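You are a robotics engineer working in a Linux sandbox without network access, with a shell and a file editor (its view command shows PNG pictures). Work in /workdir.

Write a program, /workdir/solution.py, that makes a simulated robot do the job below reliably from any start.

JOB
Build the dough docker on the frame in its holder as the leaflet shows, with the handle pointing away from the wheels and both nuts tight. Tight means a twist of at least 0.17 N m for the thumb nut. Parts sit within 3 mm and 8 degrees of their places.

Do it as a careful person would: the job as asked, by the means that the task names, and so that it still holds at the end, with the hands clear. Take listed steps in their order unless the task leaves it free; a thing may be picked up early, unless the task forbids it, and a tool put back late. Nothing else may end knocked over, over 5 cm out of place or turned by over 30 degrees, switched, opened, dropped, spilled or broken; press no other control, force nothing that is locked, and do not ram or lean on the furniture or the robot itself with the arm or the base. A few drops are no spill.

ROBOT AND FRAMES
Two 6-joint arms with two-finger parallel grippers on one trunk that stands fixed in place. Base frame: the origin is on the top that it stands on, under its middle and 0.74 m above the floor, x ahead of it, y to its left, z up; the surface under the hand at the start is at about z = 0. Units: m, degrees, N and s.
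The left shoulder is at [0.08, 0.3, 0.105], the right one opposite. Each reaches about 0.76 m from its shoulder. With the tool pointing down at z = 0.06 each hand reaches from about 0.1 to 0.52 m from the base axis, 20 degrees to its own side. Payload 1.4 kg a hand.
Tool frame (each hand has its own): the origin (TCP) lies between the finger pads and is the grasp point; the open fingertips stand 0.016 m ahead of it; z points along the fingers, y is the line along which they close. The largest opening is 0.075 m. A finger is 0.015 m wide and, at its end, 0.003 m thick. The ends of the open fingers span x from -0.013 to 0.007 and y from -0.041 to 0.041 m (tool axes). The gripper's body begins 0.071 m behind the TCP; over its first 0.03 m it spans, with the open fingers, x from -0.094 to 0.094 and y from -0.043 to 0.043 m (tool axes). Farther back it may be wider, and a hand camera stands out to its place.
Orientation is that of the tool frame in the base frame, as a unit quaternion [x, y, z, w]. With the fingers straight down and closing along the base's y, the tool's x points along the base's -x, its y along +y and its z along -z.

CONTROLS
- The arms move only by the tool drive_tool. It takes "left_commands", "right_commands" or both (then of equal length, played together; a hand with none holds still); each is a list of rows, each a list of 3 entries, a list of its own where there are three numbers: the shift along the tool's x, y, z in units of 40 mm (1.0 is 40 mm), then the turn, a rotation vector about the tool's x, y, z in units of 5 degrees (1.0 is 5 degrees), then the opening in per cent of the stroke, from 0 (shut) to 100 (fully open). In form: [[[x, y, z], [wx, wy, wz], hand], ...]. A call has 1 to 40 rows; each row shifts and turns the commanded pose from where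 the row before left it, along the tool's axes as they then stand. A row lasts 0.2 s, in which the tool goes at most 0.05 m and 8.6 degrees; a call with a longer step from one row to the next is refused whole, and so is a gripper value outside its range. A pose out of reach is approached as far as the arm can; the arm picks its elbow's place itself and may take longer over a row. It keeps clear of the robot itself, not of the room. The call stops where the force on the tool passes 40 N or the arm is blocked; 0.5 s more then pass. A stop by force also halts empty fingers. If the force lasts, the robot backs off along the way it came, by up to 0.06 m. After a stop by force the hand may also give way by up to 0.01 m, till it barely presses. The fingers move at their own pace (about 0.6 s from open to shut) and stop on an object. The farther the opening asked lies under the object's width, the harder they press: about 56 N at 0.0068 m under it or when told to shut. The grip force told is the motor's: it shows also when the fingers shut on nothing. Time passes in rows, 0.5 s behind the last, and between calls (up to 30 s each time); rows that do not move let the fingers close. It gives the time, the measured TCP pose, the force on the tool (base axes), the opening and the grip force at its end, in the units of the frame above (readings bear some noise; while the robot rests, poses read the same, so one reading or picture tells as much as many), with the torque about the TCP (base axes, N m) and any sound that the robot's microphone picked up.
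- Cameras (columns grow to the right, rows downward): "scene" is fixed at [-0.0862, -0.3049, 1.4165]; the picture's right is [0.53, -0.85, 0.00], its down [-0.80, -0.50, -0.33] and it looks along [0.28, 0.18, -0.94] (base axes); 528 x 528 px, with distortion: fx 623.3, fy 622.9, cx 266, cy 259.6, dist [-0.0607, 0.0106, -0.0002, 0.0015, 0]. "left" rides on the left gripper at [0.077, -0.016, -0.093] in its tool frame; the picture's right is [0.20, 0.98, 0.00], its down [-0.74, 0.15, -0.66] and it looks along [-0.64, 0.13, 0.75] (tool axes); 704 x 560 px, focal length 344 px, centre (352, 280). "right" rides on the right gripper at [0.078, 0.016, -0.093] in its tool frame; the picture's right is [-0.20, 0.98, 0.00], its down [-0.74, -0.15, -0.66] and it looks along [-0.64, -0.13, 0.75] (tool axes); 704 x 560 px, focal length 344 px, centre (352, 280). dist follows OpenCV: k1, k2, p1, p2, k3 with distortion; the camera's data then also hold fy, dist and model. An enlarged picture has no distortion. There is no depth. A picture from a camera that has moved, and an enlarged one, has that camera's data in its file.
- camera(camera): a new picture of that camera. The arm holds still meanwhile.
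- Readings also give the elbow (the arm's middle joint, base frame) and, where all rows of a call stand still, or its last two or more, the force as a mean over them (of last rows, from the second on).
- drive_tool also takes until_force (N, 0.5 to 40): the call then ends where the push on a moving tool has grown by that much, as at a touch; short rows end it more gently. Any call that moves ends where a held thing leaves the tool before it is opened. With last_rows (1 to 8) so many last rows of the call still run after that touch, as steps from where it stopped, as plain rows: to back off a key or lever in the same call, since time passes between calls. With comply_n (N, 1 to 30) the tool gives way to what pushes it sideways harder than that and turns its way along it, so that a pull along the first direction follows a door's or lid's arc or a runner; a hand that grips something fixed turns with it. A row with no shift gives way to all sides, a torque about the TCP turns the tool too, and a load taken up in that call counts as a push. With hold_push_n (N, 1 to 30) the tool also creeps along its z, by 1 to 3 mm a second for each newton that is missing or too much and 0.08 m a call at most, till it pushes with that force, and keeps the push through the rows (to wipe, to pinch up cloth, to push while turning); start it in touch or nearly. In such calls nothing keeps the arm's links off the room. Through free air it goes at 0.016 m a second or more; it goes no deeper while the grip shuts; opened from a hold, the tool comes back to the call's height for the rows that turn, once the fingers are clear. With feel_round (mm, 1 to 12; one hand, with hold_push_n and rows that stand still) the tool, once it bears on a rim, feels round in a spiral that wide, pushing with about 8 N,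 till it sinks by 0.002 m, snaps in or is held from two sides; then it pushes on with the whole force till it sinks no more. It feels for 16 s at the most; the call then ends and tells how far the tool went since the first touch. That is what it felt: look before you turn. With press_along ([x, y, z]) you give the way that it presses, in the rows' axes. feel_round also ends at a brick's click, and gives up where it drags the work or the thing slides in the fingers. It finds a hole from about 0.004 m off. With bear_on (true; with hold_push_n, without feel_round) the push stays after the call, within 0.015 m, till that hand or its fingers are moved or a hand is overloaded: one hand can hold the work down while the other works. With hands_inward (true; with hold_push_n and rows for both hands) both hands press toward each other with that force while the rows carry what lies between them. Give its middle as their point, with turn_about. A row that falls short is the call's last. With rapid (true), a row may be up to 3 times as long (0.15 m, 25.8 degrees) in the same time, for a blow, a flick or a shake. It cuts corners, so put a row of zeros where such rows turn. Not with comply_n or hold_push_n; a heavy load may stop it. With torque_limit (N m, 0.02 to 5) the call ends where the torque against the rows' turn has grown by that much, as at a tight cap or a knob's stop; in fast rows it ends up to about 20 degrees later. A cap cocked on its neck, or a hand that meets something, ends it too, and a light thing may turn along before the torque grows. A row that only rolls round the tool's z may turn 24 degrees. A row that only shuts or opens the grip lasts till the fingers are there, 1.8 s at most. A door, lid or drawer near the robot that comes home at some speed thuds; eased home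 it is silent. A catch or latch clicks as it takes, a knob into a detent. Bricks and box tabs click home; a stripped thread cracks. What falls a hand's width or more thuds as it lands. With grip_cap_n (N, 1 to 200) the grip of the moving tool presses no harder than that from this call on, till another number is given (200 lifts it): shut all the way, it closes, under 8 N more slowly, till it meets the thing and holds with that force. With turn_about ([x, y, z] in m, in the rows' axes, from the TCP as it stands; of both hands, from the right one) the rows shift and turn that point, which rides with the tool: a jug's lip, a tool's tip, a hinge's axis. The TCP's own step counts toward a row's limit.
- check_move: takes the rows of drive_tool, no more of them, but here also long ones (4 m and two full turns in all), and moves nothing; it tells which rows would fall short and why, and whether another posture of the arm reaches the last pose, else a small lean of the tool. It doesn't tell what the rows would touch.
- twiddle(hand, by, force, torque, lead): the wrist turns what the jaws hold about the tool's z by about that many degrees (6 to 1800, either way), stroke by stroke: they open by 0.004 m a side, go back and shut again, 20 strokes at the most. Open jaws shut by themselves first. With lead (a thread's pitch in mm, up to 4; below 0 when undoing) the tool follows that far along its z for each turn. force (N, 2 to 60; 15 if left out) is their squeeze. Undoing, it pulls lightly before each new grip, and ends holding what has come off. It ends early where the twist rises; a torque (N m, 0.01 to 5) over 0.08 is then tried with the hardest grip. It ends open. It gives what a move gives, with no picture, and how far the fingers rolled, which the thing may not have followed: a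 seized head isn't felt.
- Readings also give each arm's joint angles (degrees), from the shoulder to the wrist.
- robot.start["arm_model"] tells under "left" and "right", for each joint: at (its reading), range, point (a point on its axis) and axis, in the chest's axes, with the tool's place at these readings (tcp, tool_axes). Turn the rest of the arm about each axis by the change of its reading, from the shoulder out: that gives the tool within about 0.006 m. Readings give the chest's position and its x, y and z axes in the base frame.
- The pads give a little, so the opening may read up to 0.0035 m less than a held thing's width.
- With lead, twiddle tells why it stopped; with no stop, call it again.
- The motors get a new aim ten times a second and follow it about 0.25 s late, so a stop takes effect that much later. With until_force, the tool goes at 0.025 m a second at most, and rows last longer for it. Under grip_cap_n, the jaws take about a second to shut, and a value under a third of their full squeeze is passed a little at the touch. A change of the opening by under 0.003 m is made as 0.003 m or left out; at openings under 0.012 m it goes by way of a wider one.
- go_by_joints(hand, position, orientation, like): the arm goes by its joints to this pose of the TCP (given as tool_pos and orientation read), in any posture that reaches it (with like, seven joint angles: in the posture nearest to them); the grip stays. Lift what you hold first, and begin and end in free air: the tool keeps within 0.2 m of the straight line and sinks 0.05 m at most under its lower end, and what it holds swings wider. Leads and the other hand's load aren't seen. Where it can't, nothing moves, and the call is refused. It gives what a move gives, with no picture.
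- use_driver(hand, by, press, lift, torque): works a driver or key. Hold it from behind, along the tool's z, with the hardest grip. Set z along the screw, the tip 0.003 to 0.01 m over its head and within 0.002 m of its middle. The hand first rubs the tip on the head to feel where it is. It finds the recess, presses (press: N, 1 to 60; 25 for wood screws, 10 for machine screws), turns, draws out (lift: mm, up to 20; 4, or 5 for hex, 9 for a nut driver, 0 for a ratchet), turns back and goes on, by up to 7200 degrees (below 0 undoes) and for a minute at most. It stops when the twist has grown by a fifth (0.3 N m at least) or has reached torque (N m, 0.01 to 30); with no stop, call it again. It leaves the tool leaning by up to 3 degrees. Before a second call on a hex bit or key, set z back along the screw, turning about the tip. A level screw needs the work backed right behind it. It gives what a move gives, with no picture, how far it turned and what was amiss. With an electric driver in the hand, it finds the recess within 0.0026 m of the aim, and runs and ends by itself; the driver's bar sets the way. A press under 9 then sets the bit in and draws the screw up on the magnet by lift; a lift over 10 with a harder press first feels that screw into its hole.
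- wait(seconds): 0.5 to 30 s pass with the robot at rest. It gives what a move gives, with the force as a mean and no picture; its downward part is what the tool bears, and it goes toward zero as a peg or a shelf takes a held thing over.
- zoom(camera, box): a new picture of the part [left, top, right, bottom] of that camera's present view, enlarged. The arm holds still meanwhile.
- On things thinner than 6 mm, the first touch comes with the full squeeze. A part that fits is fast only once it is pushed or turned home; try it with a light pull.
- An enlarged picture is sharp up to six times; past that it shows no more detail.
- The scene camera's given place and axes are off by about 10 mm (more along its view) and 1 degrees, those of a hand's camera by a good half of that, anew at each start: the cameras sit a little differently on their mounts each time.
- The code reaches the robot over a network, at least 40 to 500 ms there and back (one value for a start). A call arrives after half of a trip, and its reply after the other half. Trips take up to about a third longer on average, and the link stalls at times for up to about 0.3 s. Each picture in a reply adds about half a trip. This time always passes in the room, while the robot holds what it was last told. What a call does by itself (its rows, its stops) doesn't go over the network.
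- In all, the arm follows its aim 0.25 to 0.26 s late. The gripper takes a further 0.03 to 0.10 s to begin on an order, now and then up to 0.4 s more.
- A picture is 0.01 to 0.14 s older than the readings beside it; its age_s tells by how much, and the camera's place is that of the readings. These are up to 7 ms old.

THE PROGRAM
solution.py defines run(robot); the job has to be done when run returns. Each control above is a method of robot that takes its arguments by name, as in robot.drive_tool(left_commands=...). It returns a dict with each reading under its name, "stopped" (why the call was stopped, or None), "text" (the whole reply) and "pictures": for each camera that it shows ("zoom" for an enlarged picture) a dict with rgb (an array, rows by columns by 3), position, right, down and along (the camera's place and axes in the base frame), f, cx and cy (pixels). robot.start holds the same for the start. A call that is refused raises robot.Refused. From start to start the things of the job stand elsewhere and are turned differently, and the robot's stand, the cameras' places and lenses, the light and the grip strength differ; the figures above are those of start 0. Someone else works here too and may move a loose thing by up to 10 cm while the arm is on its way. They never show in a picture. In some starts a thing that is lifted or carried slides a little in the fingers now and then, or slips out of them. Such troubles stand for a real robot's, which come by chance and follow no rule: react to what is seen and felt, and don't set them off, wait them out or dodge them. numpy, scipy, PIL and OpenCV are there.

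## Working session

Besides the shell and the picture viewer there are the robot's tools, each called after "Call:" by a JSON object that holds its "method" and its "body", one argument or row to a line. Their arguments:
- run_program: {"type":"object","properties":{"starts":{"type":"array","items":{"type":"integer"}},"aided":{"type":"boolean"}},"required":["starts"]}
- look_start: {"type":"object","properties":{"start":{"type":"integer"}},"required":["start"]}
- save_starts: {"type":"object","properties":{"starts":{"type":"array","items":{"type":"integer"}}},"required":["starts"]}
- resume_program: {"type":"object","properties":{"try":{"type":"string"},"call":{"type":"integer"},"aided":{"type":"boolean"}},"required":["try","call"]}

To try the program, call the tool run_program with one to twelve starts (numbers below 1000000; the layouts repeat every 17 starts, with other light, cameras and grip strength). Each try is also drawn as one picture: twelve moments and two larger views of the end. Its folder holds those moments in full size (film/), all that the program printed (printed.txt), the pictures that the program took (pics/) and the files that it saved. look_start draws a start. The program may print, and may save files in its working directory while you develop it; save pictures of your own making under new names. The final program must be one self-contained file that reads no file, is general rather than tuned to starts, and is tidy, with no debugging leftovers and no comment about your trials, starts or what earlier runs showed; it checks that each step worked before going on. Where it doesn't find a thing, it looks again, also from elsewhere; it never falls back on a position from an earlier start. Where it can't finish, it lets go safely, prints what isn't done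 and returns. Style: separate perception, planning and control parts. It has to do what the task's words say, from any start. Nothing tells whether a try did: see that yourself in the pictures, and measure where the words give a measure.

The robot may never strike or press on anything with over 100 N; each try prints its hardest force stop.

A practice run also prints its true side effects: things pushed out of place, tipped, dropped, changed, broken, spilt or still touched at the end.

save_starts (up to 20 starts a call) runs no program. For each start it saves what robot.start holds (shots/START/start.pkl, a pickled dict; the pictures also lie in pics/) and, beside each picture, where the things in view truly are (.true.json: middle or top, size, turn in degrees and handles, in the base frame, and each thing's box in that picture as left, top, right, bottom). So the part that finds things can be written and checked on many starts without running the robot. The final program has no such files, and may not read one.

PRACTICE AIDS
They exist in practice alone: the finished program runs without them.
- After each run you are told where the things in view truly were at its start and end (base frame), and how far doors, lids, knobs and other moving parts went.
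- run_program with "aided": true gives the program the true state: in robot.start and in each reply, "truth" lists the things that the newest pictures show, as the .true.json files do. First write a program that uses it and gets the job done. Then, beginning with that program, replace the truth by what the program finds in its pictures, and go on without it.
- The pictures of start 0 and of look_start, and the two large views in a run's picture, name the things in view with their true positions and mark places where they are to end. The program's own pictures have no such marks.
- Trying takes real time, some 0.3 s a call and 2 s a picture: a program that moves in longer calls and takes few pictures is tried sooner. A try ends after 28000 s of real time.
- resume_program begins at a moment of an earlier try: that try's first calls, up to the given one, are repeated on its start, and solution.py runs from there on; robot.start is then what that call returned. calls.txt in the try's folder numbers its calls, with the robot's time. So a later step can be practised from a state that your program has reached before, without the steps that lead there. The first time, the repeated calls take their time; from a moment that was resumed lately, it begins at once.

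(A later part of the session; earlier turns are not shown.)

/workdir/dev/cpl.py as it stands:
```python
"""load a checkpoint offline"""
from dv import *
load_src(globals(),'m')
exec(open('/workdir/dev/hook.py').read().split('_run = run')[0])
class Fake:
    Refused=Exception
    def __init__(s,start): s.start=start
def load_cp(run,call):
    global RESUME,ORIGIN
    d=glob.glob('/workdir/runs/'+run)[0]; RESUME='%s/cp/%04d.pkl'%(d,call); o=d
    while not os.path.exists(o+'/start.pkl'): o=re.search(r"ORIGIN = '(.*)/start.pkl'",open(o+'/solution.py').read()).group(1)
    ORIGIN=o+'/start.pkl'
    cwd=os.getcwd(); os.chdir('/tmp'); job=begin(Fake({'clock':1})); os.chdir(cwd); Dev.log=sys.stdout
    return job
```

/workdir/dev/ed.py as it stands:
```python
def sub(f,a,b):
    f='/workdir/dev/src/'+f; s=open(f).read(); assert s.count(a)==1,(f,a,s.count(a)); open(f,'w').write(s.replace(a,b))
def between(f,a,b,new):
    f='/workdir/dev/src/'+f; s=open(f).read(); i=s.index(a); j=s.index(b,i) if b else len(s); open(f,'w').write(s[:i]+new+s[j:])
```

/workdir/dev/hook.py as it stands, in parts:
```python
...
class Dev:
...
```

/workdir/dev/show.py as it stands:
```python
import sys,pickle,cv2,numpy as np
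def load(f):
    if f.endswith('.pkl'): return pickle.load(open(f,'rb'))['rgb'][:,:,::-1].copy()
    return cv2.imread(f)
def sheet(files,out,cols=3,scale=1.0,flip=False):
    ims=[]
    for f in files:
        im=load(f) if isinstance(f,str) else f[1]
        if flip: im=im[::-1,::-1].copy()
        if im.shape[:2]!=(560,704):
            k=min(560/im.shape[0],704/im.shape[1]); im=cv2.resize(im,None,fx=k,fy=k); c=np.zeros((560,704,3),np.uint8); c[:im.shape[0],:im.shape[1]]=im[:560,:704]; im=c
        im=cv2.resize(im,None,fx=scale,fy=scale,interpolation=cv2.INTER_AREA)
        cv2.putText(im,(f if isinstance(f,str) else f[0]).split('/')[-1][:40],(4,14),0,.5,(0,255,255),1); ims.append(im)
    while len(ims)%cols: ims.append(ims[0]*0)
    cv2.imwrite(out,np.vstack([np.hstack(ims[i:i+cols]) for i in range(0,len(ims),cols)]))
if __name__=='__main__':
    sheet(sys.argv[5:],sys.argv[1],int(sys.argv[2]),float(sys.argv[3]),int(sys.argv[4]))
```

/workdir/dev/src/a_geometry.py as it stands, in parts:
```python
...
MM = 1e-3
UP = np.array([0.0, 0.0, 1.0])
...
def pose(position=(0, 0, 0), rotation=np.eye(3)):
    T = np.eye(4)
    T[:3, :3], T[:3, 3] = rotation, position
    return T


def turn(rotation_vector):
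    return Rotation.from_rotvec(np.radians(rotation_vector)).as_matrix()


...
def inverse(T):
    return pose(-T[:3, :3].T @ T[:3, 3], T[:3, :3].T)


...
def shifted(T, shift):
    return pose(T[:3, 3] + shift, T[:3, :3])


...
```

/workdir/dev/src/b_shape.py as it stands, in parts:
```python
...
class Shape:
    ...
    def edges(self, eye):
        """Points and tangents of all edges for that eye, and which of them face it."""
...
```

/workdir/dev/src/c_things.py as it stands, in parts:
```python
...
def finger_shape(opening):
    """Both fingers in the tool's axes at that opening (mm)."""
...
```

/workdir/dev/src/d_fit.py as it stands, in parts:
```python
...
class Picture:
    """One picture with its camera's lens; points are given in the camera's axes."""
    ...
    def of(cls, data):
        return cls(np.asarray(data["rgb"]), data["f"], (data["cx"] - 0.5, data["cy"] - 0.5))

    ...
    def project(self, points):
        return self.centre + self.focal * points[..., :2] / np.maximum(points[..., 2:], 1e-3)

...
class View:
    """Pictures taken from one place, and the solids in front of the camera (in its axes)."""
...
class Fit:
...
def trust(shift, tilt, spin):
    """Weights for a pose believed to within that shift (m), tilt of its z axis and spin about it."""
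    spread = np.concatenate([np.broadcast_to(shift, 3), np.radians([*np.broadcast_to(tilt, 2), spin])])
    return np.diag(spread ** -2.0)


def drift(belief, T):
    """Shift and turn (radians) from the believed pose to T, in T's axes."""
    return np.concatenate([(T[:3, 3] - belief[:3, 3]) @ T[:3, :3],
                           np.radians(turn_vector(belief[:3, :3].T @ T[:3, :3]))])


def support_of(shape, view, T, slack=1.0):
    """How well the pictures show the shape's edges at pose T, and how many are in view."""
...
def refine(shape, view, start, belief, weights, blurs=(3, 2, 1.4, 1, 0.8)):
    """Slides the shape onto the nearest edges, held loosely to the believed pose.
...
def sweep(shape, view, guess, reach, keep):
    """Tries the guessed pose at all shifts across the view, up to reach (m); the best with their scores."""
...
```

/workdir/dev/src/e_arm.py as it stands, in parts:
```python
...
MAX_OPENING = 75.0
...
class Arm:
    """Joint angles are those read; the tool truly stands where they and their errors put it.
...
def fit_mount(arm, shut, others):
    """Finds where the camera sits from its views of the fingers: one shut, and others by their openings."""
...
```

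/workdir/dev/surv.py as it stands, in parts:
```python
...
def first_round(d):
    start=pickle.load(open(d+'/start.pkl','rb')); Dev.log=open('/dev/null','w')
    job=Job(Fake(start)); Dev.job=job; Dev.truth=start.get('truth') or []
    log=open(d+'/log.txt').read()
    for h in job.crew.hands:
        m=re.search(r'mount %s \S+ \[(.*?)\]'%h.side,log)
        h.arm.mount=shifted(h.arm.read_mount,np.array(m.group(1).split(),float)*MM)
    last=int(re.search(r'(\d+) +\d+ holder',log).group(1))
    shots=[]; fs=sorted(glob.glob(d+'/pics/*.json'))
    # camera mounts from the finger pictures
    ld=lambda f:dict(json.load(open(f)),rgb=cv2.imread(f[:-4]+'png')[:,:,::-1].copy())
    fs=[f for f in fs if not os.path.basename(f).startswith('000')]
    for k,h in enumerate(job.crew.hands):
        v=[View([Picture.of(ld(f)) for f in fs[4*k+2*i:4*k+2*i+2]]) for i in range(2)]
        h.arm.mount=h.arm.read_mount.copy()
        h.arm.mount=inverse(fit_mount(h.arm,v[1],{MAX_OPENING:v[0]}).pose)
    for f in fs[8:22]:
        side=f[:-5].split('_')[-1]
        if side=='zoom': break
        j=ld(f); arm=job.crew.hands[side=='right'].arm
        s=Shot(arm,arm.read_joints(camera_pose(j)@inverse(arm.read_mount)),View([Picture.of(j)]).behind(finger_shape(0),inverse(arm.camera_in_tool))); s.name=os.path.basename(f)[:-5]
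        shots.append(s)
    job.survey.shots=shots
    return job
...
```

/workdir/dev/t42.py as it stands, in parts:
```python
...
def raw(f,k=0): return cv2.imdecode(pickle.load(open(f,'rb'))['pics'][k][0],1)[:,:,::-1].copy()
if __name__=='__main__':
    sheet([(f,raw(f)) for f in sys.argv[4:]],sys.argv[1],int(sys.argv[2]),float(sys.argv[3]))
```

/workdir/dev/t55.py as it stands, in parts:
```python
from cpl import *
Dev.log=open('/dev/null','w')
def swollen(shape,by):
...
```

Call:
{"method": "run_program", "body": {
  "starts": [153,154,155,156,158,159,160,161,162,165],
  "aided": true
}}

```text
start 153: the program ran to its end; ended at 1242 s after 749 calls; force stops 0; side effects: none; picture: runs/031_start153/film.png
truly, at the start (base frame, m): docker wheel middle [0.524, -0.135, 0.007], turned 58.0 degrees; spacer ring middle [0.41, 0.391, 0.005], turned -180.0 degrees; docker wheel middle [0.266, 0.417, 0.007], turned 150.0 degrees; spacer ring middle [0.305, 0.243, 0.005], turned 13.0 degrees; docker wheel middle [0.233, 0.193, 0.007], turned 3.0 degrees; spacer ring middle [0.366, 0.233, 0.005], turned -22.0 degrees; docker wheel middle [0.312, 0.147, 0.007], turned -101.0 degrees; spacer ring middle [0.312, 0.311, 0.005], turned 64.0 degrees; docker wheel middle [0.445, 0.131, 0.007], turned -150.0 degrees; long sleeve middle [0.366, -0.412, 0.021], turned -48.0 degrees; long sleeve middle [0.593, -0.406, 0.021], turned -81.0 degrees; docker handle middle [0.405, -0.136, 0.013], turned 98.0 degrees; top link middle [0.345, -0.22, 0.016], turned -90.0 degrees; thumb nut middle [0.501, -0.296, 0.009], turned 165.0 degrees; thumb nut middle [0.287, -0.088, 0.009], turned 102.0 degrees; docker frame middle [0.45, -0.01, 0.081], turned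 -90.0 degrees
truly, at the end (base frame, m): docker wheel middle [0.45, 0.016, 0.099], turned 66.0 degrees; spacer ring middle [0.45, 0.016, 0.087], turned 132.0 degrees; docker wheel middle [0.45, 0.016, 0.052], turned 78.0 degrees; spacer ring middle [0.45, 0.016, 0.04], turned -8.0 degrees; docker wheel middle [0.45, 0.016, 0.123], turned -67.0 degrees; spacer ring middle [0.45, 0.016, 0.064], turned -42.0 degrees; docker wheel middle [0.45, 0.016, 0.028], turned -102.0 degrees; spacer ring middle [0.45, 0.016, 0.111], turned 16.0 degrees; docker wheel middle [0.45, 0.016, 0.076], turned -173.0 degrees; long sleeve middle [0.45, -0.036, 0.042], turned 22.0 degrees; long sleeve middle [0.45, -0.036, 0.111], turned -35.0 degrees; docker handle middle [0.449, -0.092, 0.077], turned -90.0 degrees; top link middle [0.45, -0.01, 0.137], turned -91.0 degrees; thumb nut middle [0.45, 0.016, 0.149], turned -163.0 degrees; thumb nut middle [0.45, -0.036, 0.149], turned 97.0 degrees
The dough docker is built, and both nuts are tight.

start 154: the program ran to its end; ended at 1172 s after 727 calls; force stops 0; side effects: none; picture: runs/031_start154/film.png
truly, at the start (base frame, m): docker wheel middle [0.453, 0.191, 0.007], turned -119.0 degrees; spacer ring middle [0.306, 0.27, 0.005], turned 156.0 degrees; docker wheel middle [0.262, 0.0, 0.007], turned -136.0 degrees; spacer ring middle [0.466, 0.109, 0.005], turned 133.0 degrees; docker wheel middle [0.378, 0.353, 0.007], turned -110.0 degrees; spacer ring middle [0.621, 0.353, 0.005], turned 134.0 degrees; docker wheel middle [0.377, 0.065, 0.007], turned 175.0 degrees; spacer ring middle [0.519, 0.323, 0.005], turned 30.0 degrees; docker wheel middle [0.35, 0.477, 0.007], turned 41.0 degrees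; long sleeve middle [0.345, -0.003, 0.021], turned -95.0 degrees; long sleeve middle [0.545, -0.261, 0.021], turned 147.0 degrees; docker handle middle [0.459, -0.185, 0.013], turned -81.0 degrees; top link middle [0.339, -0.226, 0.016], turned -91.0 degrees; thumb nut middle [0.548, -0.043, 0.009], turned -52.0 degrees; thumb nut middle [0.38, -0.351, 0.009], turned -157.0 degrees; docker frame middle [0.45, -0.01, 0.081], turned -90.0 degrees
truly, at the end (base frame, m): docker wheel middle [0.45, 0.016, 0.028], turned -137.0 degrees; spacer ring middle [0.449, 0.016, 0.111], turned 135.0 degrees; docker wheel middle [0.449, 0.016, 0.099], turned -101.0 degrees; spacer ring middle [0.45, 0.017, 0.04], turned 131.0 degrees; docker wheel middle [0.449, 0.016, 0.123], turned -139.0 degrees; spacer ring middle [0.45, 0.016, 0.064], turned 96.0 degrees; docker wheel middle [0.449, 0.016, 0.052], turned -173.0 degrees; spacer ring middle [0.449, 0.016, 0.087], turned -11.0 degrees; docker wheel middle [0.449, 0.017, 0.076], turned -30.0 degrees; long sleeve middle [0.45, -0.035, 0.111], turned -105.0 degrees; long sleeve middle [0.45, -0.036, 0.042], turned -173.0 degrees; docker handle middle [0.451, -0.092, 0.077], turned -89.0 degrees; top link middle [0.45, -0.01, 0.137], turned -89.0 degrees; thumb nut middle [0.45, -0.036, 0.149], turned -68.0 degrees; thumb nut middle [0.45, 0.016, 0.149], turned -94.0 degrees
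spacer ring on the round post, 14 mm up: the spacer ring is not where it was seen
The dough docker is built, and both nuts are tight.

start 155: the program ran to its end; ended at 1179 s after 715 calls; force stops 0; side effects: none; picture: runs/031_start155/film.png
truly, at the start (base frame, m): docker wheel middle [0.209, 0.034, 0.007], turned -1.0 degrees; docker wheel middle [0.48, 0.365, 0.007], turned -99.0 degrees; spacer ring middle [0.398, 0.061, 0.005], turned 18.0 degrees; docker wheel middle [0.348, 0.356, 0.007], turned 142.0 degrees; spacer ring middle [0.211, 0.278, 0.005], turned 140.0 degrees; docker wheel middle [0.338, 0.129, 0.007], turned -152.0 degrees; spacer ring middle [0.292, -0.027, 0.005], turned 66.0 degrees; docker wheel middle [0.128, 0.101, 0.007], turned -113.0 degrees; long sleeve middle [0.454, 0.063, 0.021], turned -34.0 degrees; long sleeve middle [0.458, -0.013, 0.021], turned -161.0 degrees; docker handle middle [0.191, -0.117, 0.013], turned -165.0 degrees; top link middle [0.297, -0.265, 0.016], turned -88.0 degrees; thumb nut middle [0.423, -0.342, 0.009], turned 23.0 degrees; thumb nut middle [0.427, -0.183, 0.009], turned 138.0 degrees; docker frame middle [0.4, -0.06, 0.081], turned -90.0 degrees; leaflet middle [0.637, -0.056, 0.133], turned -89.0 degrees
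truly, at the end (base frame, m): docker wheel middle [0.4, -0.034, 0.099], turned -42.0 degrees; spacer ring middle [0.4, -0.034, 0.111], turned -79.0 degrees; docker wheel middle [0.4, -0.034, 0.076], turned -147.0 degrees; spacer ring middle [0.4, -0.034, 0.04], turned 8.0 degrees; docker wheel middle [0.4, -0.034, 0.028], turned 105.0 degrees; spacer ring middle [0.4, -0.034, 0.087], turned 49.0 degrees; docker wheel middle [0.4, -0.034, 0.052], turned -147.0 degrees; spacer ring middle [0.4, -0.034, 0.064], turned 76.0 degrees; docker wheel middle [0.4, -0.034, 0.123], turned 173.0 degrees; long sleeve middle [0.4, -0.086, 0.042], turned -5.0 degrees; long sleeve middle [0.4, -0.086, 0.111], turned -110.0 degrees; docker handle middle [0.401, -0.142, 0.077], turned -90.0 degrees; top link middle [0.4, -0.061, 0.137], turned -90.0 degrees; thumb nut middle [0.4, -0.034, 0.149], turned 112.0 degrees; thumb nut middle [0.4, -0.086, 0.149], turned -159.0 degrees
wheel on the round post, 0 mm up: the wheel is not where it was seen
The dough docker is built, and both nuts are tight.

start 156: the program ran to its end; ended at 1267 s after 698 calls; force stops 0; side effects: none; picture: runs/031_start156/film.png
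truly, at the start (base frame, m): docker wheel middle [0.345, 0.069, 0.007], turned 13.0 degrees; spacer ring middle [0.259, -0.078, 0.005], turned -25.0 degrees; docker wheel middle [0.346, 0.2, 0.007], turned 124.0 degrees; spacer ring middle [0.43, 0.272, 0.005], turned -82.0 degrees; docker wheel middle [0.383, 0.411, 0.007], turned -4.0 degrees; docker wheel middle [0.466, 0.346, 0.007], turned -171.0 degrees; spacer ring middle [0.315, 0.36, 0.005], turned -98.0 degrees; docker wheel middle [0.596, 0.286, 0.007], turned 66.0 degrees; long sleeve middle [0.46, -0.436, 0.021], turned 81.0 degrees; long sleeve middle [0.406, -0.328, 0.021], turned -123.0 degrees; docker handle middle [0.234, -0.285, 0.013], turned 99.0 degrees; top link middle [0.345, -0.27, 0.016], turned -90.0 degrees; thumb nut middle [0.36, -0.159, 0.009], turned -123.0 degrees; thumb nut middle [0.306, -0.161, 0.009], turned 155.0 degrees; docker frame middle [0.45, -0.06, 0.081], turned -90.0 degrees; leaflet middle [0.6, 0.009, 0.133], turned -84.0 degrees
truly, at the end (base frame, m): docker wheel middle [0.45, -0.034, 0.076], turned -15.0 degrees; spacer ring middle [0.45, -0.034, 0.04], turned 8.0 degrees; docker wheel middle [0.45, -0.034, 0.028], turned 130.0 degrees; spacer ring middle [0.45, -0.034, 0.087], turned -121.0 degrees; docker wheel middle [0.45, -0.034, 0.123], turned -77.0 degrees; spacer ring middle [0.45, -0.034, 0.064], turned -28.0 degrees; docker wheel middle [0.45, -0.034, 0.052], turned 141.0 degrees; spacer ring middle [0.45, -0.034, 0.111], turned -148.0 degrees; docker wheel middle [0.45, -0.034, 0.099], turned 32.0 degrees; long sleeve middle [0.45, -0.086, 0.111], turned 134.0 degrees; long sleeve middle [0.45, -0.087, 0.042], turned -77.0 degrees; docker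 handle middle [0.451, -0.142, 0.077], turned -90.0 degrees; top link middle [0.45, -0.06, 0.137], turned -90.0 degrees; thumb nut middle [0.45, -0.086, 0.149], turned -78.0 degrees; thumb nut middle [0.45, -0.034, 0.149], turned 174.0 degrees
spacer ring on the round post, 14 mm up: the spacer ring is not where it was seen
The dough docker is built, and both nuts are tight.

start 158: the program ran to its end; ended at 1223 s after 741 calls; force stops 0; side effects: none; picture: runs/031_start158/film.png
truly, at the start (base frame, m): docker wheel middle [0.326, 0.272, 0.007], turned 77.0 degrees; spacer ring middle [0.427, 0.12, 0.005], turned 160.0 degrees; docker wheel middle [0.434, 0.492, 0.007], turned 41.0 degrees; spacer ring middle [0.33, 0.177, 0.005], turned 118.0 degrees; docker wheel middle [0.194, 0.418, 0.007], turned 172.0 degrees; spacer ring middle [0.643, 0.263, 0.005], turned 160.0 degrees; docker wheel middle [0.457, 0.224, 0.007], turned -115.0 degrees; spacer ring middle [0.385, 0.215, 0.005], turned -91.0 degrees; docker wheel middle [0.633, 0.367, 0.007], turned 120.0 degrees; long sleeve middle [0.11, -0.19, 0.021], turned -117.0 degrees; long sleeve middle [0.395, -0.045, 0.021], turned 175.0 degrees; docker handle middle [0.435, -0.27, 0.013], turned 102.0 degrees; top link middle [0.343, -0.214, 0.016], turned -90.0 degrees; thumb nut middle [0.522, -0.191, 0.009], turned 60.0 degrees; thumb nut middle [0.424, -0.426, 0.009], turned 23.0 degrees; docker frame middle [0.45, -0.01, 0.081], turned -90.0 degrees
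truly, at the end (base frame, m): docker wheel middle [0.45, 0.016, 0.076], turned 32.0 degrees; spacer ring middle [0.45, 0.016, 0.087], turned 150.0 degrees; docker wheel middle [0.45, 0.016, 0.099], turned -47.0 degrees; spacer ring middle [0.45, 0.016, 0.04], turned 107.0 degrees; docker wheel middle [0.45, 0.016, 0.123], turned 58.0 degrees; spacer ring middle [0.45, 0.016, 0.111], turned 133.0 degrees; docker wheel middle [0.45, 0.016, 0.028], turned 171.0 degrees; spacer ring middle [0.45, 0.016, 0.064], turned -111.0 degrees; docker wheel middle [0.45, 0.016, 0.052], turned 78.0 degrees; long sleeve middle [0.45, -0.036, 0.111], turned -131.0 degrees; long sleeve middle [0.45, -0.036, 0.042], turned -156.0 degrees; docker handle middle [0.451, -0.092, 0.077], turned -90.0 degrees; top link middle [0.45, -0.01, 0.137], turned -90.0 degrees; thumb nut middle [0.45, -0.036, 0.149], turned 70.0 degrees; thumb nut middle [0.45, 0.016, 0.149], turned 82.0 degrees; feed bridge middle [0.23, 0.87, 0.045], turned -93.0 degrees
sleeve on the square post, 69 mm up: the right arm fell short
The dough docker is built, and both nuts are tight.

start 159: the program ran to its end; ended at 646 s after 447 calls; force stops 0; side effects: none; picture: runs/031_start159/film.png
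truly, at the start (base frame, m): docker wheel middle [0.29, 0.108, 0.007], turned -140.0 degrees; spacer ring middle [0.281, -0.056, 0.005], turned 148.0 degrees; docker wheel middle [0.432, 0.445, 0.007], turned 169.0 degrees; spacer ring middle [0.514, 0.227, 0.005], turned 137.0 degrees; docker wheel middle [0.512, 0.136, 0.007], turned 16.0 degrees; spacer ring middle [0.436, 0.189, 0.005], turned 52.0 degrees; docker wheel middle [0.256, 0.214, 0.007], turned 80.0 degrees; spacer ring middle [0.523, 0.44, 0.005], turned -64.0 degrees; docker wheel middle [0.559, 0.322, 0.007], turned -31.0 degrees; long sleeve middle [0.422, -0.149, 0.021], turned -111.0 degrees; long sleeve middle [0.264, -0.127, 0.021], turned 58.0 degrees; docker handle middle [0.494, -0.29, 0.013], turned 174.0 degrees; top link middle [0.346, -0.212, 0.016], turned -87.0 degrees; thumb nut middle [0.383, -0.314, 0.009], turned 23.0 degrees; thumb nut middle [0.321, 0.004, 0.009], turned -167.0 degrees; docker frame middle [0.45, -0.01, 0.081], turned -90.0 degrees
truly, at the end (base frame, m): docker wheel middle [0.451, 0.016, 0.099], turned -148.0 degrees; docker wheel middle [0.451, 0.016, 0.076], turned 104.0 degrees; spacer ring middle [0.45, 0.016, 0.04], turned 116.0 degrees; docker wheel middle [0.451, 0.016, 0.028], turned 7.0 degrees; docker wheel middle [0.451, 0.016, 0.123], turned 32.0 degrees; docker wheel middle [0.451, 0.016, 0.052], turned -76.0 degrees; long sleeve middle [0.442, -0.164, 0.021], turned -107.0 degrees; long sleeve middle [0.286, -0.131, 0.021], turned 62.0 degrees; docker handle middle [0.494, -0.29, 0.013], turned 174.0 degrees; top link middle [0.346, -0.212, 0.016], turned -87.0 degrees; thumb nut middle [0.383, -0.314, 0.009], turned 23.0 degrees;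 thumb nut middle [0.321, 0.004, 0.009], turned -167.0 degrees; feed bridge middle [0.23, 0.87, 0.045], turned -93.0 degrees
spacer ring on the round post, 86 mm up: the fingers did not close on the spacer ring
wheel on the round post, 96 mm up: the fingers did not close on the wheel
sleeve on the square post, 0 mm up: the fingers did not close on the sleeve
sleeve on the square post, 0 mm up: the fingers did not close on the sleeve
sleeve on the square post, 0 mm up: the fingers did not close on the sleeve
sleeve on the square post, 0 mm up: the fingers did not close on the sleeve
sleeve on the square post, 0 mm up: the fingers did not close on the sleeve
sleeve on the square post, 0 mm up: the fingers did not close on the sleeve
Stopped: 6 attempts have failed. Not done: sleeve on the square post, 0 mm up; handle on the square post, 43 mm up; sleeve on the square post, 69 mm up; top link on both studs, 112 mm up; thumb nut on the round post, 120 mm up; thumb nut on the square post, 120 mm up.

start 160: the program ran to its end; ended at 1385 s after 783 calls; force stops 0; side effects: none; picture: runs/031_start160/film.png
truly, at the start (base frame, m): docker wheel middle [0.326, -0.026, 0.007], turned -68.0 degrees; spacer ring middle [0.455, 0.113, 0.005], turned -121.0 degrees; docker wheel middle [0.303, 0.062, 0.007], turned 95.0 degrees; spacer ring middle [0.402, -0.166, 0.005], turned 108.0 degrees; docker wheel middle [0.696, 0.224, 0.007], turned 121.0 degrees; spacer ring middle [0.365, 0.243, 0.005], turned -80.0 degrees; docker wheel middle [0.478, 0.248, 0.007], turned -1.0 degrees; spacer ring middle [0.177, 0.115, 0.005], turned 168.0 degrees; docker wheel middle [0.443, 0.425, 0.007], turned 18.0 degrees; long sleeve middle [0.532, -0.004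, 0.021], turned 61.0 degrees; long sleeve middle [0.362, -0.546, 0.021], turned 24.0 degrees; docker handle middle [0.2, -0.032, 0.013], turned 27.0 degrees; top link middle [0.345, -0.27, 0.016], turned -90.0 degrees; thumb nut middle [0.529, -0.282, 0.009], turned -69.0 degrees; thumb nut middle [0.266, -0.255, 0.009], turned 20.0 degrees; docker frame middle [0.45, -0.06, 0.081], turned -90.0 degrees
truly, at the end (base frame, m): docker wheel middle [0.449, -0.034, 0.076], turned -87.0 degrees; spacer ring middle [0.449, -0.034, 0.064], turned -143.0 degrees; docker wheel middle [0.449, -0.034, 0.099], turned 66.0 degrees; spacer ring middle [0.45, -0.034, 0.04], turned 118.0 degrees; docker wheel middle [0.449, -0.034, 0.123], turned 105.0 degrees; spacer ring middle [0.449, -0.034, 0.087], turned -118.0 degrees; docker wheel middle [0.45, -0.033, 0.028], turned -39.0 degrees; spacer ring middle [0.449, -0.034, 0.111], turned 98.0 degrees; docker wheel middle [0.449, -0.034, 0.052], turned -40.0 degrees; long sleeve middle [0.45, -0.085, 0.111], turned 104.0 degrees; long sleeve middle [0.45, -0.086, 0.042], turned 103.0 degrees; docker handle middle [0.451, -0.142, 0.077], turned -90.0 degrees; top link middle [0.45, -0.06, 0.137], turned -89.0 degrees; thumb nut middle [0.45, -0.034, 0.149], turned -21.0 degrees; thumb nut middle [0.45, -0.086, 0.149], turned 83.0 degrees
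The dough docker is built, and both nuts are tight.

start 161: the program ran to its end; ended at 1250 s after 710 calls; force stops 0; side effects: none; picture: runs/031_start161/film.png
truly, at the start (base frame, m): docker wheel middle [0.263, 0.271, 0.007], turned 133.0 degrees; spacer ring middle [0.464, -0.12, 0.005], turned -1.0 degrees; docker wheel middle [0.208, 0.078, 0.007], turned -138.0 degrees; spacer ring middle [0.488, 0.136, 0.005], turned 131.0 degrees; docker wheel middle [0.321, 0.464, 0.007], turned -82.0 degrees; spacer ring middle [0.481, 0.272, 0.005], turned 62.0 degrees; docker wheel middle [0.4, 0.117, 0.007], turned -123.0 degrees; spacer ring middle [0.479, 0.194, 0.005], turned -137.0 degrees; docker wheel middle [0.299, 0.069, 0.007], turned -123.0 degrees; long sleeve middle [0.293, -0.124, 0.021], turned 105.0 degrees; long sleeve middle [0.518, -0.33, 0.021], turned 99.0 degrees; docker handle middle [0.425, -0.462, 0.013], turned -98.0 degrees; top link middle [0.348, -0.215, 0.016], turned -83.0 degrees; thumb nut middle [0.326, -0.044, 0.009], turned -114.0 degrees; thumb nut middle [0.36, -0.329, 0.009], turned -121.0 degrees; docker frame middle [0.45, -0.01, 0.081], turned -90.0 degrees
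truly, at the end (base frame, m): docker wheel middle [0.45, 0.016, 0.123], turned 68.0 degrees; spacer ring middle [0.45, 0.016, 0.111], turned -32.0 degrees; docker wheel middle [0.45, 0.016, 0.076], turned -112.0 degrees; spacer ring middle [0.451, 0.016, 0.04], turned 111.0 degrees; docker wheel middle [0.45, 0.016, 0.052], turned -148.0 degrees; spacer ring middle [0.45, 0.016, 0.064], turned 21.0 degrees; docker wheel middle [0.45, 0.016, 0.099], turned -149.0 degrees; spacer ring middle [0.45, 0.016, 0.087], turned -158.0 degrees; docker wheel middle [0.451, 0.016, 0.028], turned -112.0 degrees; long sleeve middle [0.45, -0.036, 0.042], turned 114.0 degrees; long sleeve middle [0.45, -0.035, 0.111], turned 143.0 degrees; docker handle middle [0.449, -0.092, 0.077], turned -91.0 degrees; top link middle [0.45, -0.009, 0.137], turned -90.0 degrees; thumb nut middle [0.45, 0.016, 0.149], turned -68.0 degrees; thumb nut middle [0.45, -0.036, 0.149], turned -93.0 degrees
The dough docker is built, and both nuts are tight.

start 162: the program ran to its end; ended at 1081 s after 704 calls; force stops 0; side effects: none; picture: runs/031_start162/film.png
truly, at the start (base frame, m): docker wheel middle [0.516, 0.452, 0.007], turned 69.0 degrees; spacer ring middle [0.384, 0.265, 0.005], turned -133.0 degrees; docker wheel middle [0.309, 0.321, 0.007], turned 159.0 degrees; spacer ring middle [0.55, 0.252, 0.005], turned -92.0 degrees; docker wheel middle [0.578, 0.169, 0.007], turned -159.0 degrees; spacer ring middle [0.488, 0.219, 0.005], turned 13.0 degrees; docker wheel middle [0.513, 0.322, 0.007], turned 68.0 degrees; long sleeve middle [0.525, -0.504, 0.021], turned 127.0 degrees; long sleeve middle [0.351, -0.375, 0.021], turned 78.0 degrees;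 docker handle middle [0.44, -0.184, 0.013], turned -130.0 degrees; top link middle [0.346, -0.221, 0.016], turned -88.0 degrees; thumb nut middle [0.269, -0.159, 0.009], turned 123.0 degrees; thumb nut middle [0.496, -0.328, 0.009], turned 58.0 degrees; docker frame middle [0.45, -0.01, 0.081], turned -90.0 degrees; leaflet middle [0.651, -0.109, 0.133], turned -87.0 degrees
truly, at the end (base frame, m): docker wheel middle [0.45, 0.016, 0.123], turned -3.0 degrees; spacer ring middle [0.45, 0.016, 0.111], turned -76.0 degrees; docker wheel middle [0.45, 0.016, 0.028], turned -4.0 degrees; spacer ring middle [0.45, 0.016, 0.064], turned -163.0 degrees; docker wheel middle [0.45, 0.016, 0.099], turned 104.0 degrees; spacer ring middle [0.45, 0.016, 0.087], turned -122.0 degrees; docker wheel middle [0.45, 0.016, 0.052], turned 176.0 degrees; spacer ring middle [0.45, 0.016, 0.04], turned -18.0 degrees; docker wheel middle [0.45, 0.016, 0.076], turned 32.0 degrees; long sleeve middle [0.45, -0.036, 0.042], turned -143.0 degrees; long sleeve middle [0.45, -0.035, 0.111], turned 143.0 degrees; docker handle middle [0.45, -0.092, 0.077], turned -90.0 degrees; top link middle [0.45, -0.01, 0.137], turned -90.0 degrees; thumb nut middle [0.45, 0.016, 0.149], turned -166.0 degrees; thumb nut middle [0.45, -0.036, 0.149], turned 121.0 degrees
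The dough docker is built, and both nuts are tight.

start 165: the program ran to its end; ended at 1198 s after 774 calls; force stops 0; side effects: none; picture: runs/031_start165/film.png
truly, at the start (base frame, m): docker wheel middle [0.415, 0.255, 0.007], turned -134.0 degrees; spacer ring middle [0.352, 0.129, 0.005], turned -21.0 degrees; docker wheel middle [0.512, 0.154, 0.007], turned 73.0 degrees; spacer ring middle [0.313, 0.028, 0.005], turned 73.0 degrees; docker wheel middle [0.302, 0.466, 0.007], turned 110.0 degrees; spacer ring middle [0.514, 0.38, 0.005], turned 50.0 degrees; docker wheel middle [0.318, 0.217, 0.007], turned 123.0 degrees; spacer ring middle [0.296, 0.297, 0.005], turned 144.0 degrees; docker wheel middle [0.224, 0.345, 0.007], turned -37.0 degrees; long sleeve middle [0.364, -0.012, 0.021], turned -39.0 degrees; long sleeve middle [0.38, -0.065, 0.021], turned -71.0 degrees; docker handle middle [0.194, -0.101, 0.013], turned 91.0 degrees; top link middle [0.345, -0.17, 0.016], turned -90.0 degrees; thumb nut middle [0.54, -0.354, 0.009], turned -146.0 degrees; thumb nut middle [0.47, -0.462, 0.009], turned 31.0 degrees; docker frame middle [0.45, 0.04, 0.081], turned -90.0 degrees
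truly, at the end (base frame, m): docker wheel middle [0.45, 0.066, 0.099], turned -175.0 degrees; spacer ring middle [0.45, 0.066, 0.111], turned -21.0 degrees; docker wheel middle [0.45, 0.066, 0.076], turned 78.0 degrees; spacer ring middle [0.45, 0.066, 0.087], turned 94.0 degrees; docker wheel middle [0.45, 0.066, 0.028], turned 43.0 degrees; spacer ring middle [0.45, 0.066, 0.04], turned 11.0 degrees; docker wheel middle [0.45, 0.066, 0.052], turned 115.0 degrees; spacer ring middle [0.45, 0.066, 0.064], turned 115.0 degrees; docker wheel middle [0.45, 0.066, 0.123], turned -30.0 degrees; long sleeve middle [0.45, 0.014, 0.042], turned -29.0 degrees; long sleeve middle [0.45, 0.015, 0.111], turned -60.0 degrees; docker handle middle [0.45, -0.042, 0.077], turned -90.0 degrees; top link middle [0.45, 0.04, 0.137], turned -90.0 degrees; thumb nut middle [0.45, 0.014, 0.149], turned -80.0 degrees; thumb nut middle [0.45, 0.066, 0.149], turned -149.0 degrees
thumb nut on the round post, 120 mm up: the thumb nut is not where it was seen
The dough docker is built, and both nuts are tight.
```

```bash
cd /workdir/dev; grep -E "gripped|mount " ../runs/031_start159/log.txt | cut -c1-60 | tr '\n' ';'; echo; grep -n "SETBACK" ../runs/031_start159/log.txt | head -3; awk '/PLAN sleeve/{n++} n==1' ../runs/031_start159/log.txt | cut -c1-200 | head -20; for r in ../runs/031*; do echo -n "${r: -3} "; grep gripped $r/log.txt | awk '{printf "%s/%s ",$4,$5}'; echo; done
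```

```text
   6     4 mount left 0.64 [-0.7 10.7  6.2];  12     8 mount right 0.19 [  2.6  -6.3 -12.7]; 106   147 gripped 34.8 22.8; 131   183 gripped 21.9 21.6; 159   221 gripped 34.5 22.7; 191   265 gripped 21.9 20.4; 220   311 gripped 34.8 20.8; 248   351 gripped 21.6 22.2; 275   386 gripped 34.2 21.0; 306   431 gripped 0.0 35.7; 318   452 gripped 21.9 20.6; 345   494 gripped 0.0 33.7; 358   516 gripped 33.9 22.3; 387   558 gripped 0.0 44.0; 400   576 gripped 0.0 44.7; 411   592 gripped 0.0 4.7; 422   608 gripped 0.0 36.5; 432   623 gripped 0.0 44.5; 443   638 gripped 0.0 33.2;
291: 308   434 SETBACK the fingers did not close on the spacer ring
329: 347   497 SETBACK the fingers did not close on the wheel
370: 389   561 SETBACK the fingers did not close on the sleeve
 375   538 PLAN sleeve on the square post, 0 mm up right [ 426.9 -153.6] 20/40 0.4 True 3 [ 0.  0. 40.]
 380   548 sight sleeve 0.86 [-8.3  0.7  0.7] est-true [-3.4 -4.   1.2] yaw -0.0 true tilt 0 est 0.0
 382   550 sight sleeve 0.85 [ 0.1 -0.2  0.4] est-true [-3.3 -4.2  1.6] yaw -0.0 true tilt 0 est 0.0
 383   553    settle [0.1 0.1 0.8]
 384   553 sight sleeve 0.77 [ 0.8  0.7 -0.9] est-true [-2.4 -3.5  0.6] yaw -0.0 true tilt 0 est 0.0
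 385   554    settle [ 0.5 -1.2 -1.3]
 386   556    settle [-0.2 -0.4 -0.7]
 387   558 gripped 0.0 44.0
 389   561 SETBACK the fingers did not close on the sleeve
153 34.3/21.4 21.8/21.8 34.1/21.7 21.6/22.0 34.8/21.2 21.6/21.7 34.8/21.2 21.8/21.2 34.1/21.1 22.1/22.3 25.7/20.9 22.1/20.9 27.0/22.3 21.8/22.3 23.1/21.8 
154 34.0/25.6 21.6/25.8 34.8/25.3 21.8/25.4 35.0/25.2 21.6/25.4 34.0/25.8 21.4/25.4 34.0/25.3 22.0/26.1 25.6/20.6 21.8/20.6 26.8/26.4 22.6/26.2 23.4/21.0 
155 23.1/21.7 34.8/21.7 21.6/20.9 34.2/21.6 21.9/20.7 33.9/21.4 21.9/22.0 33.9/20.7 21.9/21.3 34.5/21.0 21.9/20.9 25.8/21.7 22.2/20.5 27.0/21.2 22.8/22.1 23.4/21.5 
156 35.0/21.2 21.3/21.2 35.0/21.8 21.7/21.1 34.7/21.6 21.7/21.6 34.3/21.2 21.7/21.2 35.0/21.0 22.0/21.6 25.5/21.6 21.7/20.9 26.9/21.1 23.1/21.2 23.4/21.0 
158 34.5/20.6 21.5/22.3 34.3/21.0 21.7/21.4 34.3/23.0 22.0/22.3 35.0/22.5 21.7/21.0 34.3/21.1 21.7/23.7 25.7/23.3 21.7/21.5 27.0/21.5 22.2/23.1 23.2/22.1 
159 34.8/22.8 21.9/21.6 34.5/22.7 21.9/20.4 34.8/20.8 21.6/22.2 34.2/21.0 0.0/35.7 21.9/20.6 0.0/33.7 33.9/22.3 0.0/44.0 0.0/44.7 0.0/4.7 0.0/36.5 0.0/44.5 0.0/33.2 
160 35.0/22.4 21.7/21.1 35.0/22.0 21.6/21.8 34.1/21.7 21.7/21.4 34.7/22.5 21.8/20.4 34.8/21.3 22.2/21.7 24.8/20.7 25.6/23.8 21.8/22.0 27.0/21.6 22.6/22.3 22.6/21.7 
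161 34.3/21.0 22.1/22.6 34.3/20.5 22.1/22.5 34.3/20.5 22.1/21.8 34.0/22.3 21.8/21.2 34.0/21.0 22.1/22.6 25.7/23.3 21.8/21.8 27.1/23.1 21.8/23.1 22.4/22.3 
162 34.7/26.0 21.8/26.1 34.7/25.7 22.0/25.8 33.9/25.9 21.7/26.0 34.9/26.2 21.8/25.7 34.4/26.2 22.0/25.5 25.6/22.1 22.0/25.2 26.9/26.4 22.5/25.8 22.8/25.5 
165 34.4/21.8 21.6/21.8 34.8/21.7 22.0/20.6 34.0/21.1 22.0/21.4 34.8/21.4 21.6/20.7 35.2/21.9 22.0/21.0 24.8/21.2 25.6/21.6 22.0/22.1 27.2/21.2 22.8/21.7 22.0/20.6 23.2/22.1 
```

```bash
cd /workdir/dev; export OMP_NUM_THREADS=1; sed -n '/^def fit_mount/,/^class\|^def [a-eg-z]/p' src/e_arm.py; sed -n '/^class Calibration/,$p' src/e_arm.py; grep -h " mount " ../runs/0{26,28,31}*/log.txt | awk '{printf "%s ",$5}'; echo; grep -E "calib|errors" ../runs/031_start159/log.txt | cut -c1-150; P=../runs/031_start159/pics; python3 show.py /tmp/a.png 4 0.55 0 $P/008_zoom.png $P/010_right.png $P/012_zoom.png $P/013_right.png; ls $P | head -24 | grep png | tr '\n' ' '
```

```text
def fit_mount(arm, shut, others):
    """Finds where the camera sits from its views of the fingers: one shut, and others by their openings."""
    belief = inverse(arm.read_mount)
    weights = trust(6 * MM, 0.4, 0.4)
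    guesses = [shifted(belief, UP * depth * MM) for depth in range(-18, 19, 4)]
    best = Fit(belief, 0.0, 0, weights)
    starts = [start for guess in guesses for start in sweep(finger_shape(0), shut.coarse(belief, 1.4), guess, 16 * MM, 6)]
    for _, T in sorted(starts, key=lambda start: -start[0])[:6]:
        for blur in (5, 4, 3, 2, 1.5, 1, 1):
            fits = [refine(finger_shape(opening), view, T, belief, weights / (len(others) + 1), (blur,))
                    for opening, view in [(0, shut), *others.items()]]
            firmness = sum(fit.weights for fit in fits)
            step = np.linalg.solve(firmness, sum(fit.weights @ drift(T, fit.pose) for fit in fits))
            T = T @ pose(step[:3], turn(np.degrees(step[3:])))
        found = Fit(T, np.mean([fit.support for fit in fits]), 0, firmness)
        best = max(best, found, key=lambda fit: fit.support)
    return best


class Calibration:
class Calibration:
    """Works out the errors of both arms, and the holder's place, from sightings of the frame in it."""
    SPREAD = np.array([0.5, 0.35, 0.5, 2.6, 1.6, 2.4, 1.0, 1.0, 1.0, 0.45, 0.3, 0.2])

    def __init__(self, arms):
        self.arms, self.sightings, self.place = arms, [], None
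        self.vote = 0.0      # for the frame standing as first seen, and not end for end

    def standing(self, turned):
        return upright(np.append(self.place[:2] * MM, 0), self.place[2] + 180 * turned)

    @property
    def holder(self):
        return self.standing(self.vote < 0)

    def count(self, arm):
        return sum(sighting[0].arm is arm for sighting in self.sightings)

    def add(self, shot, fit, lead):
        """Takes in a fit, whose evidence is ahead by that lead of the same fit end for end."""
        seen = shot.camera @ fit.pose
        if self.place is None:
            self.place = np.append(seen[:2, 3] / MM, yaw_of(seen))
        turned = abs(wrap(yaw_of(seen) - self.place[2])) > 90
        self.vote += -lead if turned else lead
        doubt = np.linalg.inv(fit.weights) + shot.doubt(fit.pose)
        self.sightings.append((shot, turned, fit.pose, np.linalg.cholesky(np.linalg.inv(doubt)).T))
        start = np.concatenate([self.place] + [arm.errors for arm in self.arms])
        self._misfit(least_squares(self._misfit, start, loss="soft_l1", f_scale=2.0, ftol=1e-4).x)

    def _misfit(self, values):
        self.place = values[:3]
        for arm, errors in zip(self.arms, values[3:].reshape(-1, 12)):
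            arm.set_errors(errors)
        return np.concatenate([arm.errors / self.SPREAD for arm in self.arms]
                              + [root @ drift(shot.seen(self.standing(turned)), seen)
                                 for shot, turned, seen, root in self.sightings])


0.37 0.57 0.68 0.61 0.66 0.57 0.59 0.6 0.64 0.57 0.66 0.57 0.67 0.6 0.66 0.6 0.65 0.61 0.45 0.59 0.64 0.62 0.68 0.55 0.67 0.58 0.66 0.65 0.63 0.63 0.66 0.59 0.67 0.6 0.65 0.64 0.68 0.67 0.64 0.5 0.63 0.6 0.65 0.63 0.62 0.62 0.64 0.62 0.68 0.65 0.64 0.58 0.7 0.59 0.64 0.19 0.65 0.63 0.67 0.62 0.68 0.6 0.64 0.63 
  56    64 calib left 0.78 758 189
  60    68 calib left 0.72 785 245
  64    72 calib left 0.56 372 95
  68    78 calib left 0.65 411 150
  72    82 calib left 0.6 355 95
  72    82 errors [-0.   0.1 -0.  -2.9  0.5  2.2 -0.  -0.  -1.1 -0.1 -0.2 -0. ] [450.6 -10.9 -89.9]
  78    92 calib right 0.82 608 138
  82    96 calib right 0.75 786 263
  86   100 calib right 0.64 379 120
  90   106 calib right 0.43 366 71
  94   110 calib right 0.6 327 71
  94   110 errors [  0.5  -0.   -0.8   3.2  -1.2   1.6  -0.2   3.7 -10.9   0.2  -0.1   0. ] [450.4 -16.5 -90.1]
000_left.png 000_right.png 000_scene.png 002_zoom.png 003_left.png 005_zoom.png 006_left.png 009_zoom.png 010_right.png 012_zoom.png 013_right.png 014_left.png [ WARN:0@0.007] global loadsave.cpp:275 findDecoder imread_('../runs/031_start159/pics/008_zoom.png'): can't open/read file: check file path/integrity
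Traceback (most recent call last):
  File "/workdir/dev/show.py", line 17, in <module>
    sheet(sys.argv[5:],sys.argv[1],int(sys.argv[2]),float(sys.argv[3]),int(sys.argv[4]))
    ~~~~~^^^^^^^^^^^^^^^^^^^^^^^^^^^^^^^^^^^^^^^^^^^^^^^^^^^^^^^^^^^^^^^^^^^^^^^^^^^^^^^
  File "/workdir/dev/show.py", line 10, in sheet
    if im.shape[:2]!=(560,704):
       ^^^^^^^^
AttributeError: 'NoneType' object has no attribute 'shape'
```

View /tmp/a.png

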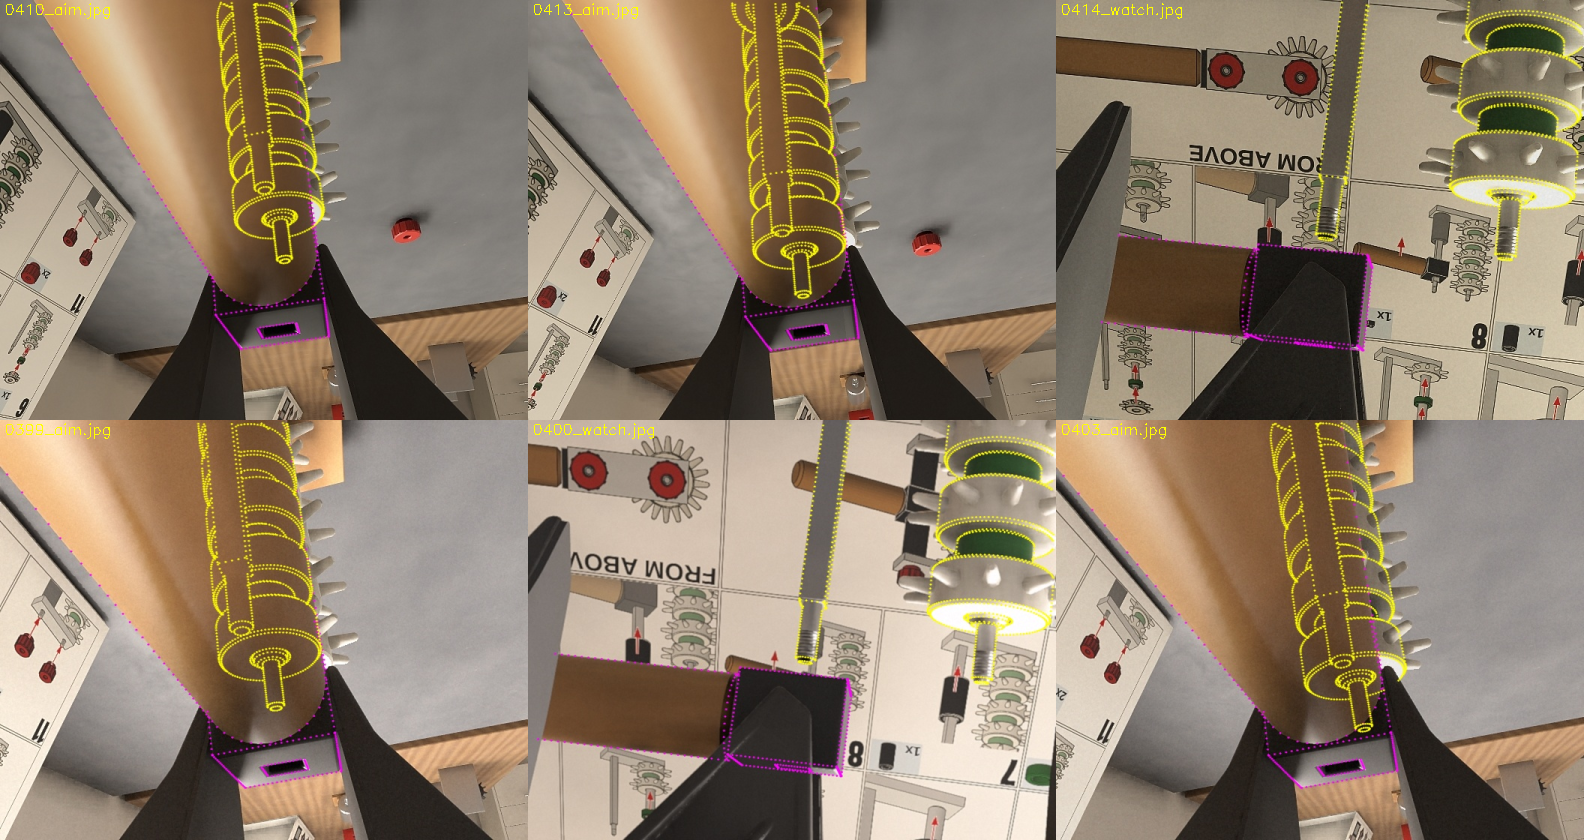

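```bash
cd /workdir/dev; export OMP_NUM_THREADS=1; cat > mnt.py <<'EOF'
from cpl import *
def mount_views(d):
    start=pickle.load(open(d+'/start.pkl','rb')); Dev.log=open('/dev/null','w')
    fs=[f for f in sorted(glob.glob(d+'/pics/*.json')) if not os.path.basename(f).startswith('000')]
    ld=lambda f:dict(json.load(open(f)),rgb=cv2.imread(f[:-4]+'png')[:,:,::-1].copy())
    for k,side in enumerate(('left','right')):
        v=[View([Picture.of(ld(f)) for f in fs[4*k+2*i:4*k+2*i+2]]) for i in range(2)]
        yield Arm(side,start),v[1],{MAX_OPENING:v[0]}
def overlay(view,opening,T,i):
    pic=view.pictures[i]; im=pic.rgb[:,:,::-1].copy()
    for p,P,n in View([pic]).edges(finger_shape(opening),T):
        for u in p.project(P): cv2.circle(im,(int(u[0]),int(u[1])),1,(255,0,255),-1)
    return cv2.resize(im,None,fx=.55,fy=.55,interpolation=cv2.INTER_AREA)
if __name__=='__main__':
    arm,shut,others=list(mount_views(sys.argv[1]))[int(sys.argv[2])]
    fit=fit_mount(arm,shut,others); print(fit.support,(inverse(fit.pose)-arm.read_mount)[:3,3]/MM)
    ims=[overlay(v,o,fit.pose,i) for o,v in [(0,shut),*others.items()] for i in (0,1)]
    h=min(i.shape[0] for i in ims); cv2.imwrite('/tmp/b.png',np.hstack([i[:h] for i in ims]))
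EOF
python3 mnt.py ../runs/031_start159 1; grep -h " mount " ../runs/0{06,07,26,28,31}*/log.txt | sed 's/.*\[//;s/\]//' | awk '{for(i=1;i<=3;i++){s[i]+=$i*$i; if($i*$i>m[i])m[i]=$i*$i};n++} END{for(i=1;i<=3;i++)print sqrt(s[i]/n), sqrt(m[i]), n}'
```

```text
0.18780555302974716 [  2.6  -6.3 -12.7]
5.06114 12.4 64
4.18216 11 64
5.71161 13.1 64grep: ../runs/006*/log.txt: No such file or directory
```

View /tmp/b.png

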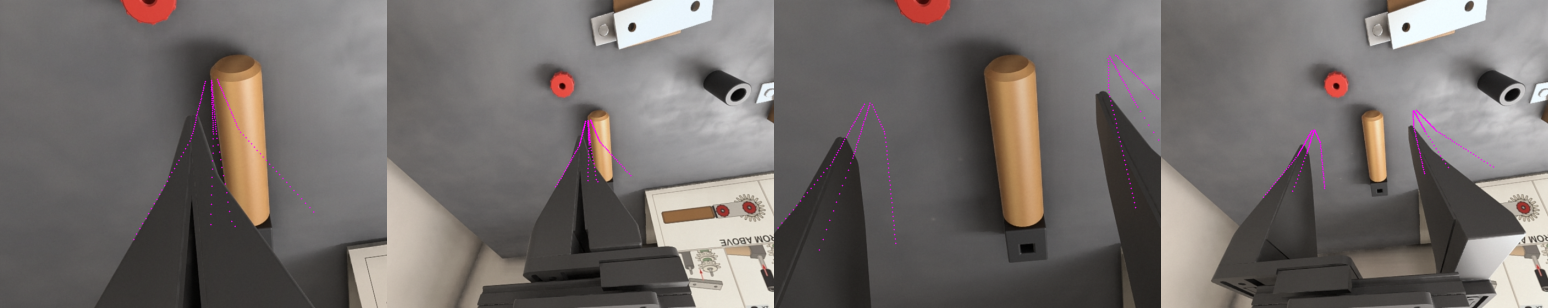

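```bash
cd /workdir/dev; export OMP_NUM_THREADS=1; cat > e4.py <<'EOF'
from ed import *
between('e_arm.py','def fit_mount(','class Calibration','''def fit_mount(arm, views):
    """Finds where the camera sits from its views of the fingers, given by their openings."""
    belief = inverse(arm.read_mount)
    weights = trust(6 * MM, 0.4, 0.4)
    guesses = [shifted(belief, UP * depth * MM) for depth in range(-20, 21, 4)]
    coarse = {opening: view.coarse(belief, 1.4) for opening, view in views.items()}
    starts = [T for opening, view in coarse.items() for guess in guesses
              for _, T in sweep(finger_shape(opening), view, guess, 20 * MM, 8)]
    starts.sort(key=lambda T: -sum(support_of(finger_shape(opening), view, T, 2.0)[0] for opening, view in coarse.items()))
    best = Fit(belief, 0.0, 0, weights)
    for T in starts[:8]:
        for blur in (5, 4, 3, 2, 1.5, 1, 1):
            fits = [refine(finger_shape(opening), view, T, belief, weights / len(views), (blur,))
                    for opening, view in views.items()]
            firmness = sum(fit.weights for fit in fits)
            step = np.linalg.solve(firmness, sum(fit.weights @ drift(T, fit.pose) for fit in fits))
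            T = T @ pose(step[:3], turn(np.degrees(step[3:])))
        found = Fit(T, np.mean([fit.support for fit in fits]), 0, firmness)
        best = max(best, found, key=lambda fit: fit.support)
    return best


''')
EOF
python3 e4.py; cat > t56.py <<'EOF'
from mnt import *
import time
for d in sorted(glob.glob('/workdir/runs/0[23][168]_*')):
    if not os.path.exists(d+'/start.pkl') or not os.path.exists(d+'/log.txt'): continue
    old=re.findall(r'mount \w+ (\S+) \[(.*?)\]',open(d+'/log.txt').read())
    if len(old)<2: continue
    for (arm,shut,others),(s,p) in zip(mount_views(d),old):
        t=time.process_time(); fit=fit_mount(arm,{0:shut,**others}); q=(inverse(fit.pose)-arm.read_mount)[:3,3]/MM
        e=np.linalg.norm(q-np.array(p.split(),float))
        if e>.5 or fit.support<.53: print(d[-12:],arm.side,s,round(fit.support,2),p,q,'%.1fs'%(time.process_time()-t),flush=True)
EOF
time python3 t56.py
```

```text
026_start119 left 0.37 0.67 3.1 5.7 0.6 [-5.7  7.2  9.8] 0.7s
026_start129 left 0.45 0.65 -6.   6.2  4.5 [-7.3  8.2  7. ] 0.7s
026_start132 right 0.55 0.66 -12.4  -2.1  10.6 [-11.9  -2.3  12.2] 0.7s
028_start150 right 0.5 0.59 -6.   0.   4.2 [-8.   1.3  6.3] 0.7s
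031_start156 right 0.58 0.58  4.5  2.  -1.6 [ 4.9  1.9 -1.9] 0.7s
031_start159 right 0.19 0.59   2.6  -6.3 -12.7 [ 3.8 -0.5  1.3] 0.7s
real	0m47.017s
user	0m46.625s
sys	0m0.266s
```

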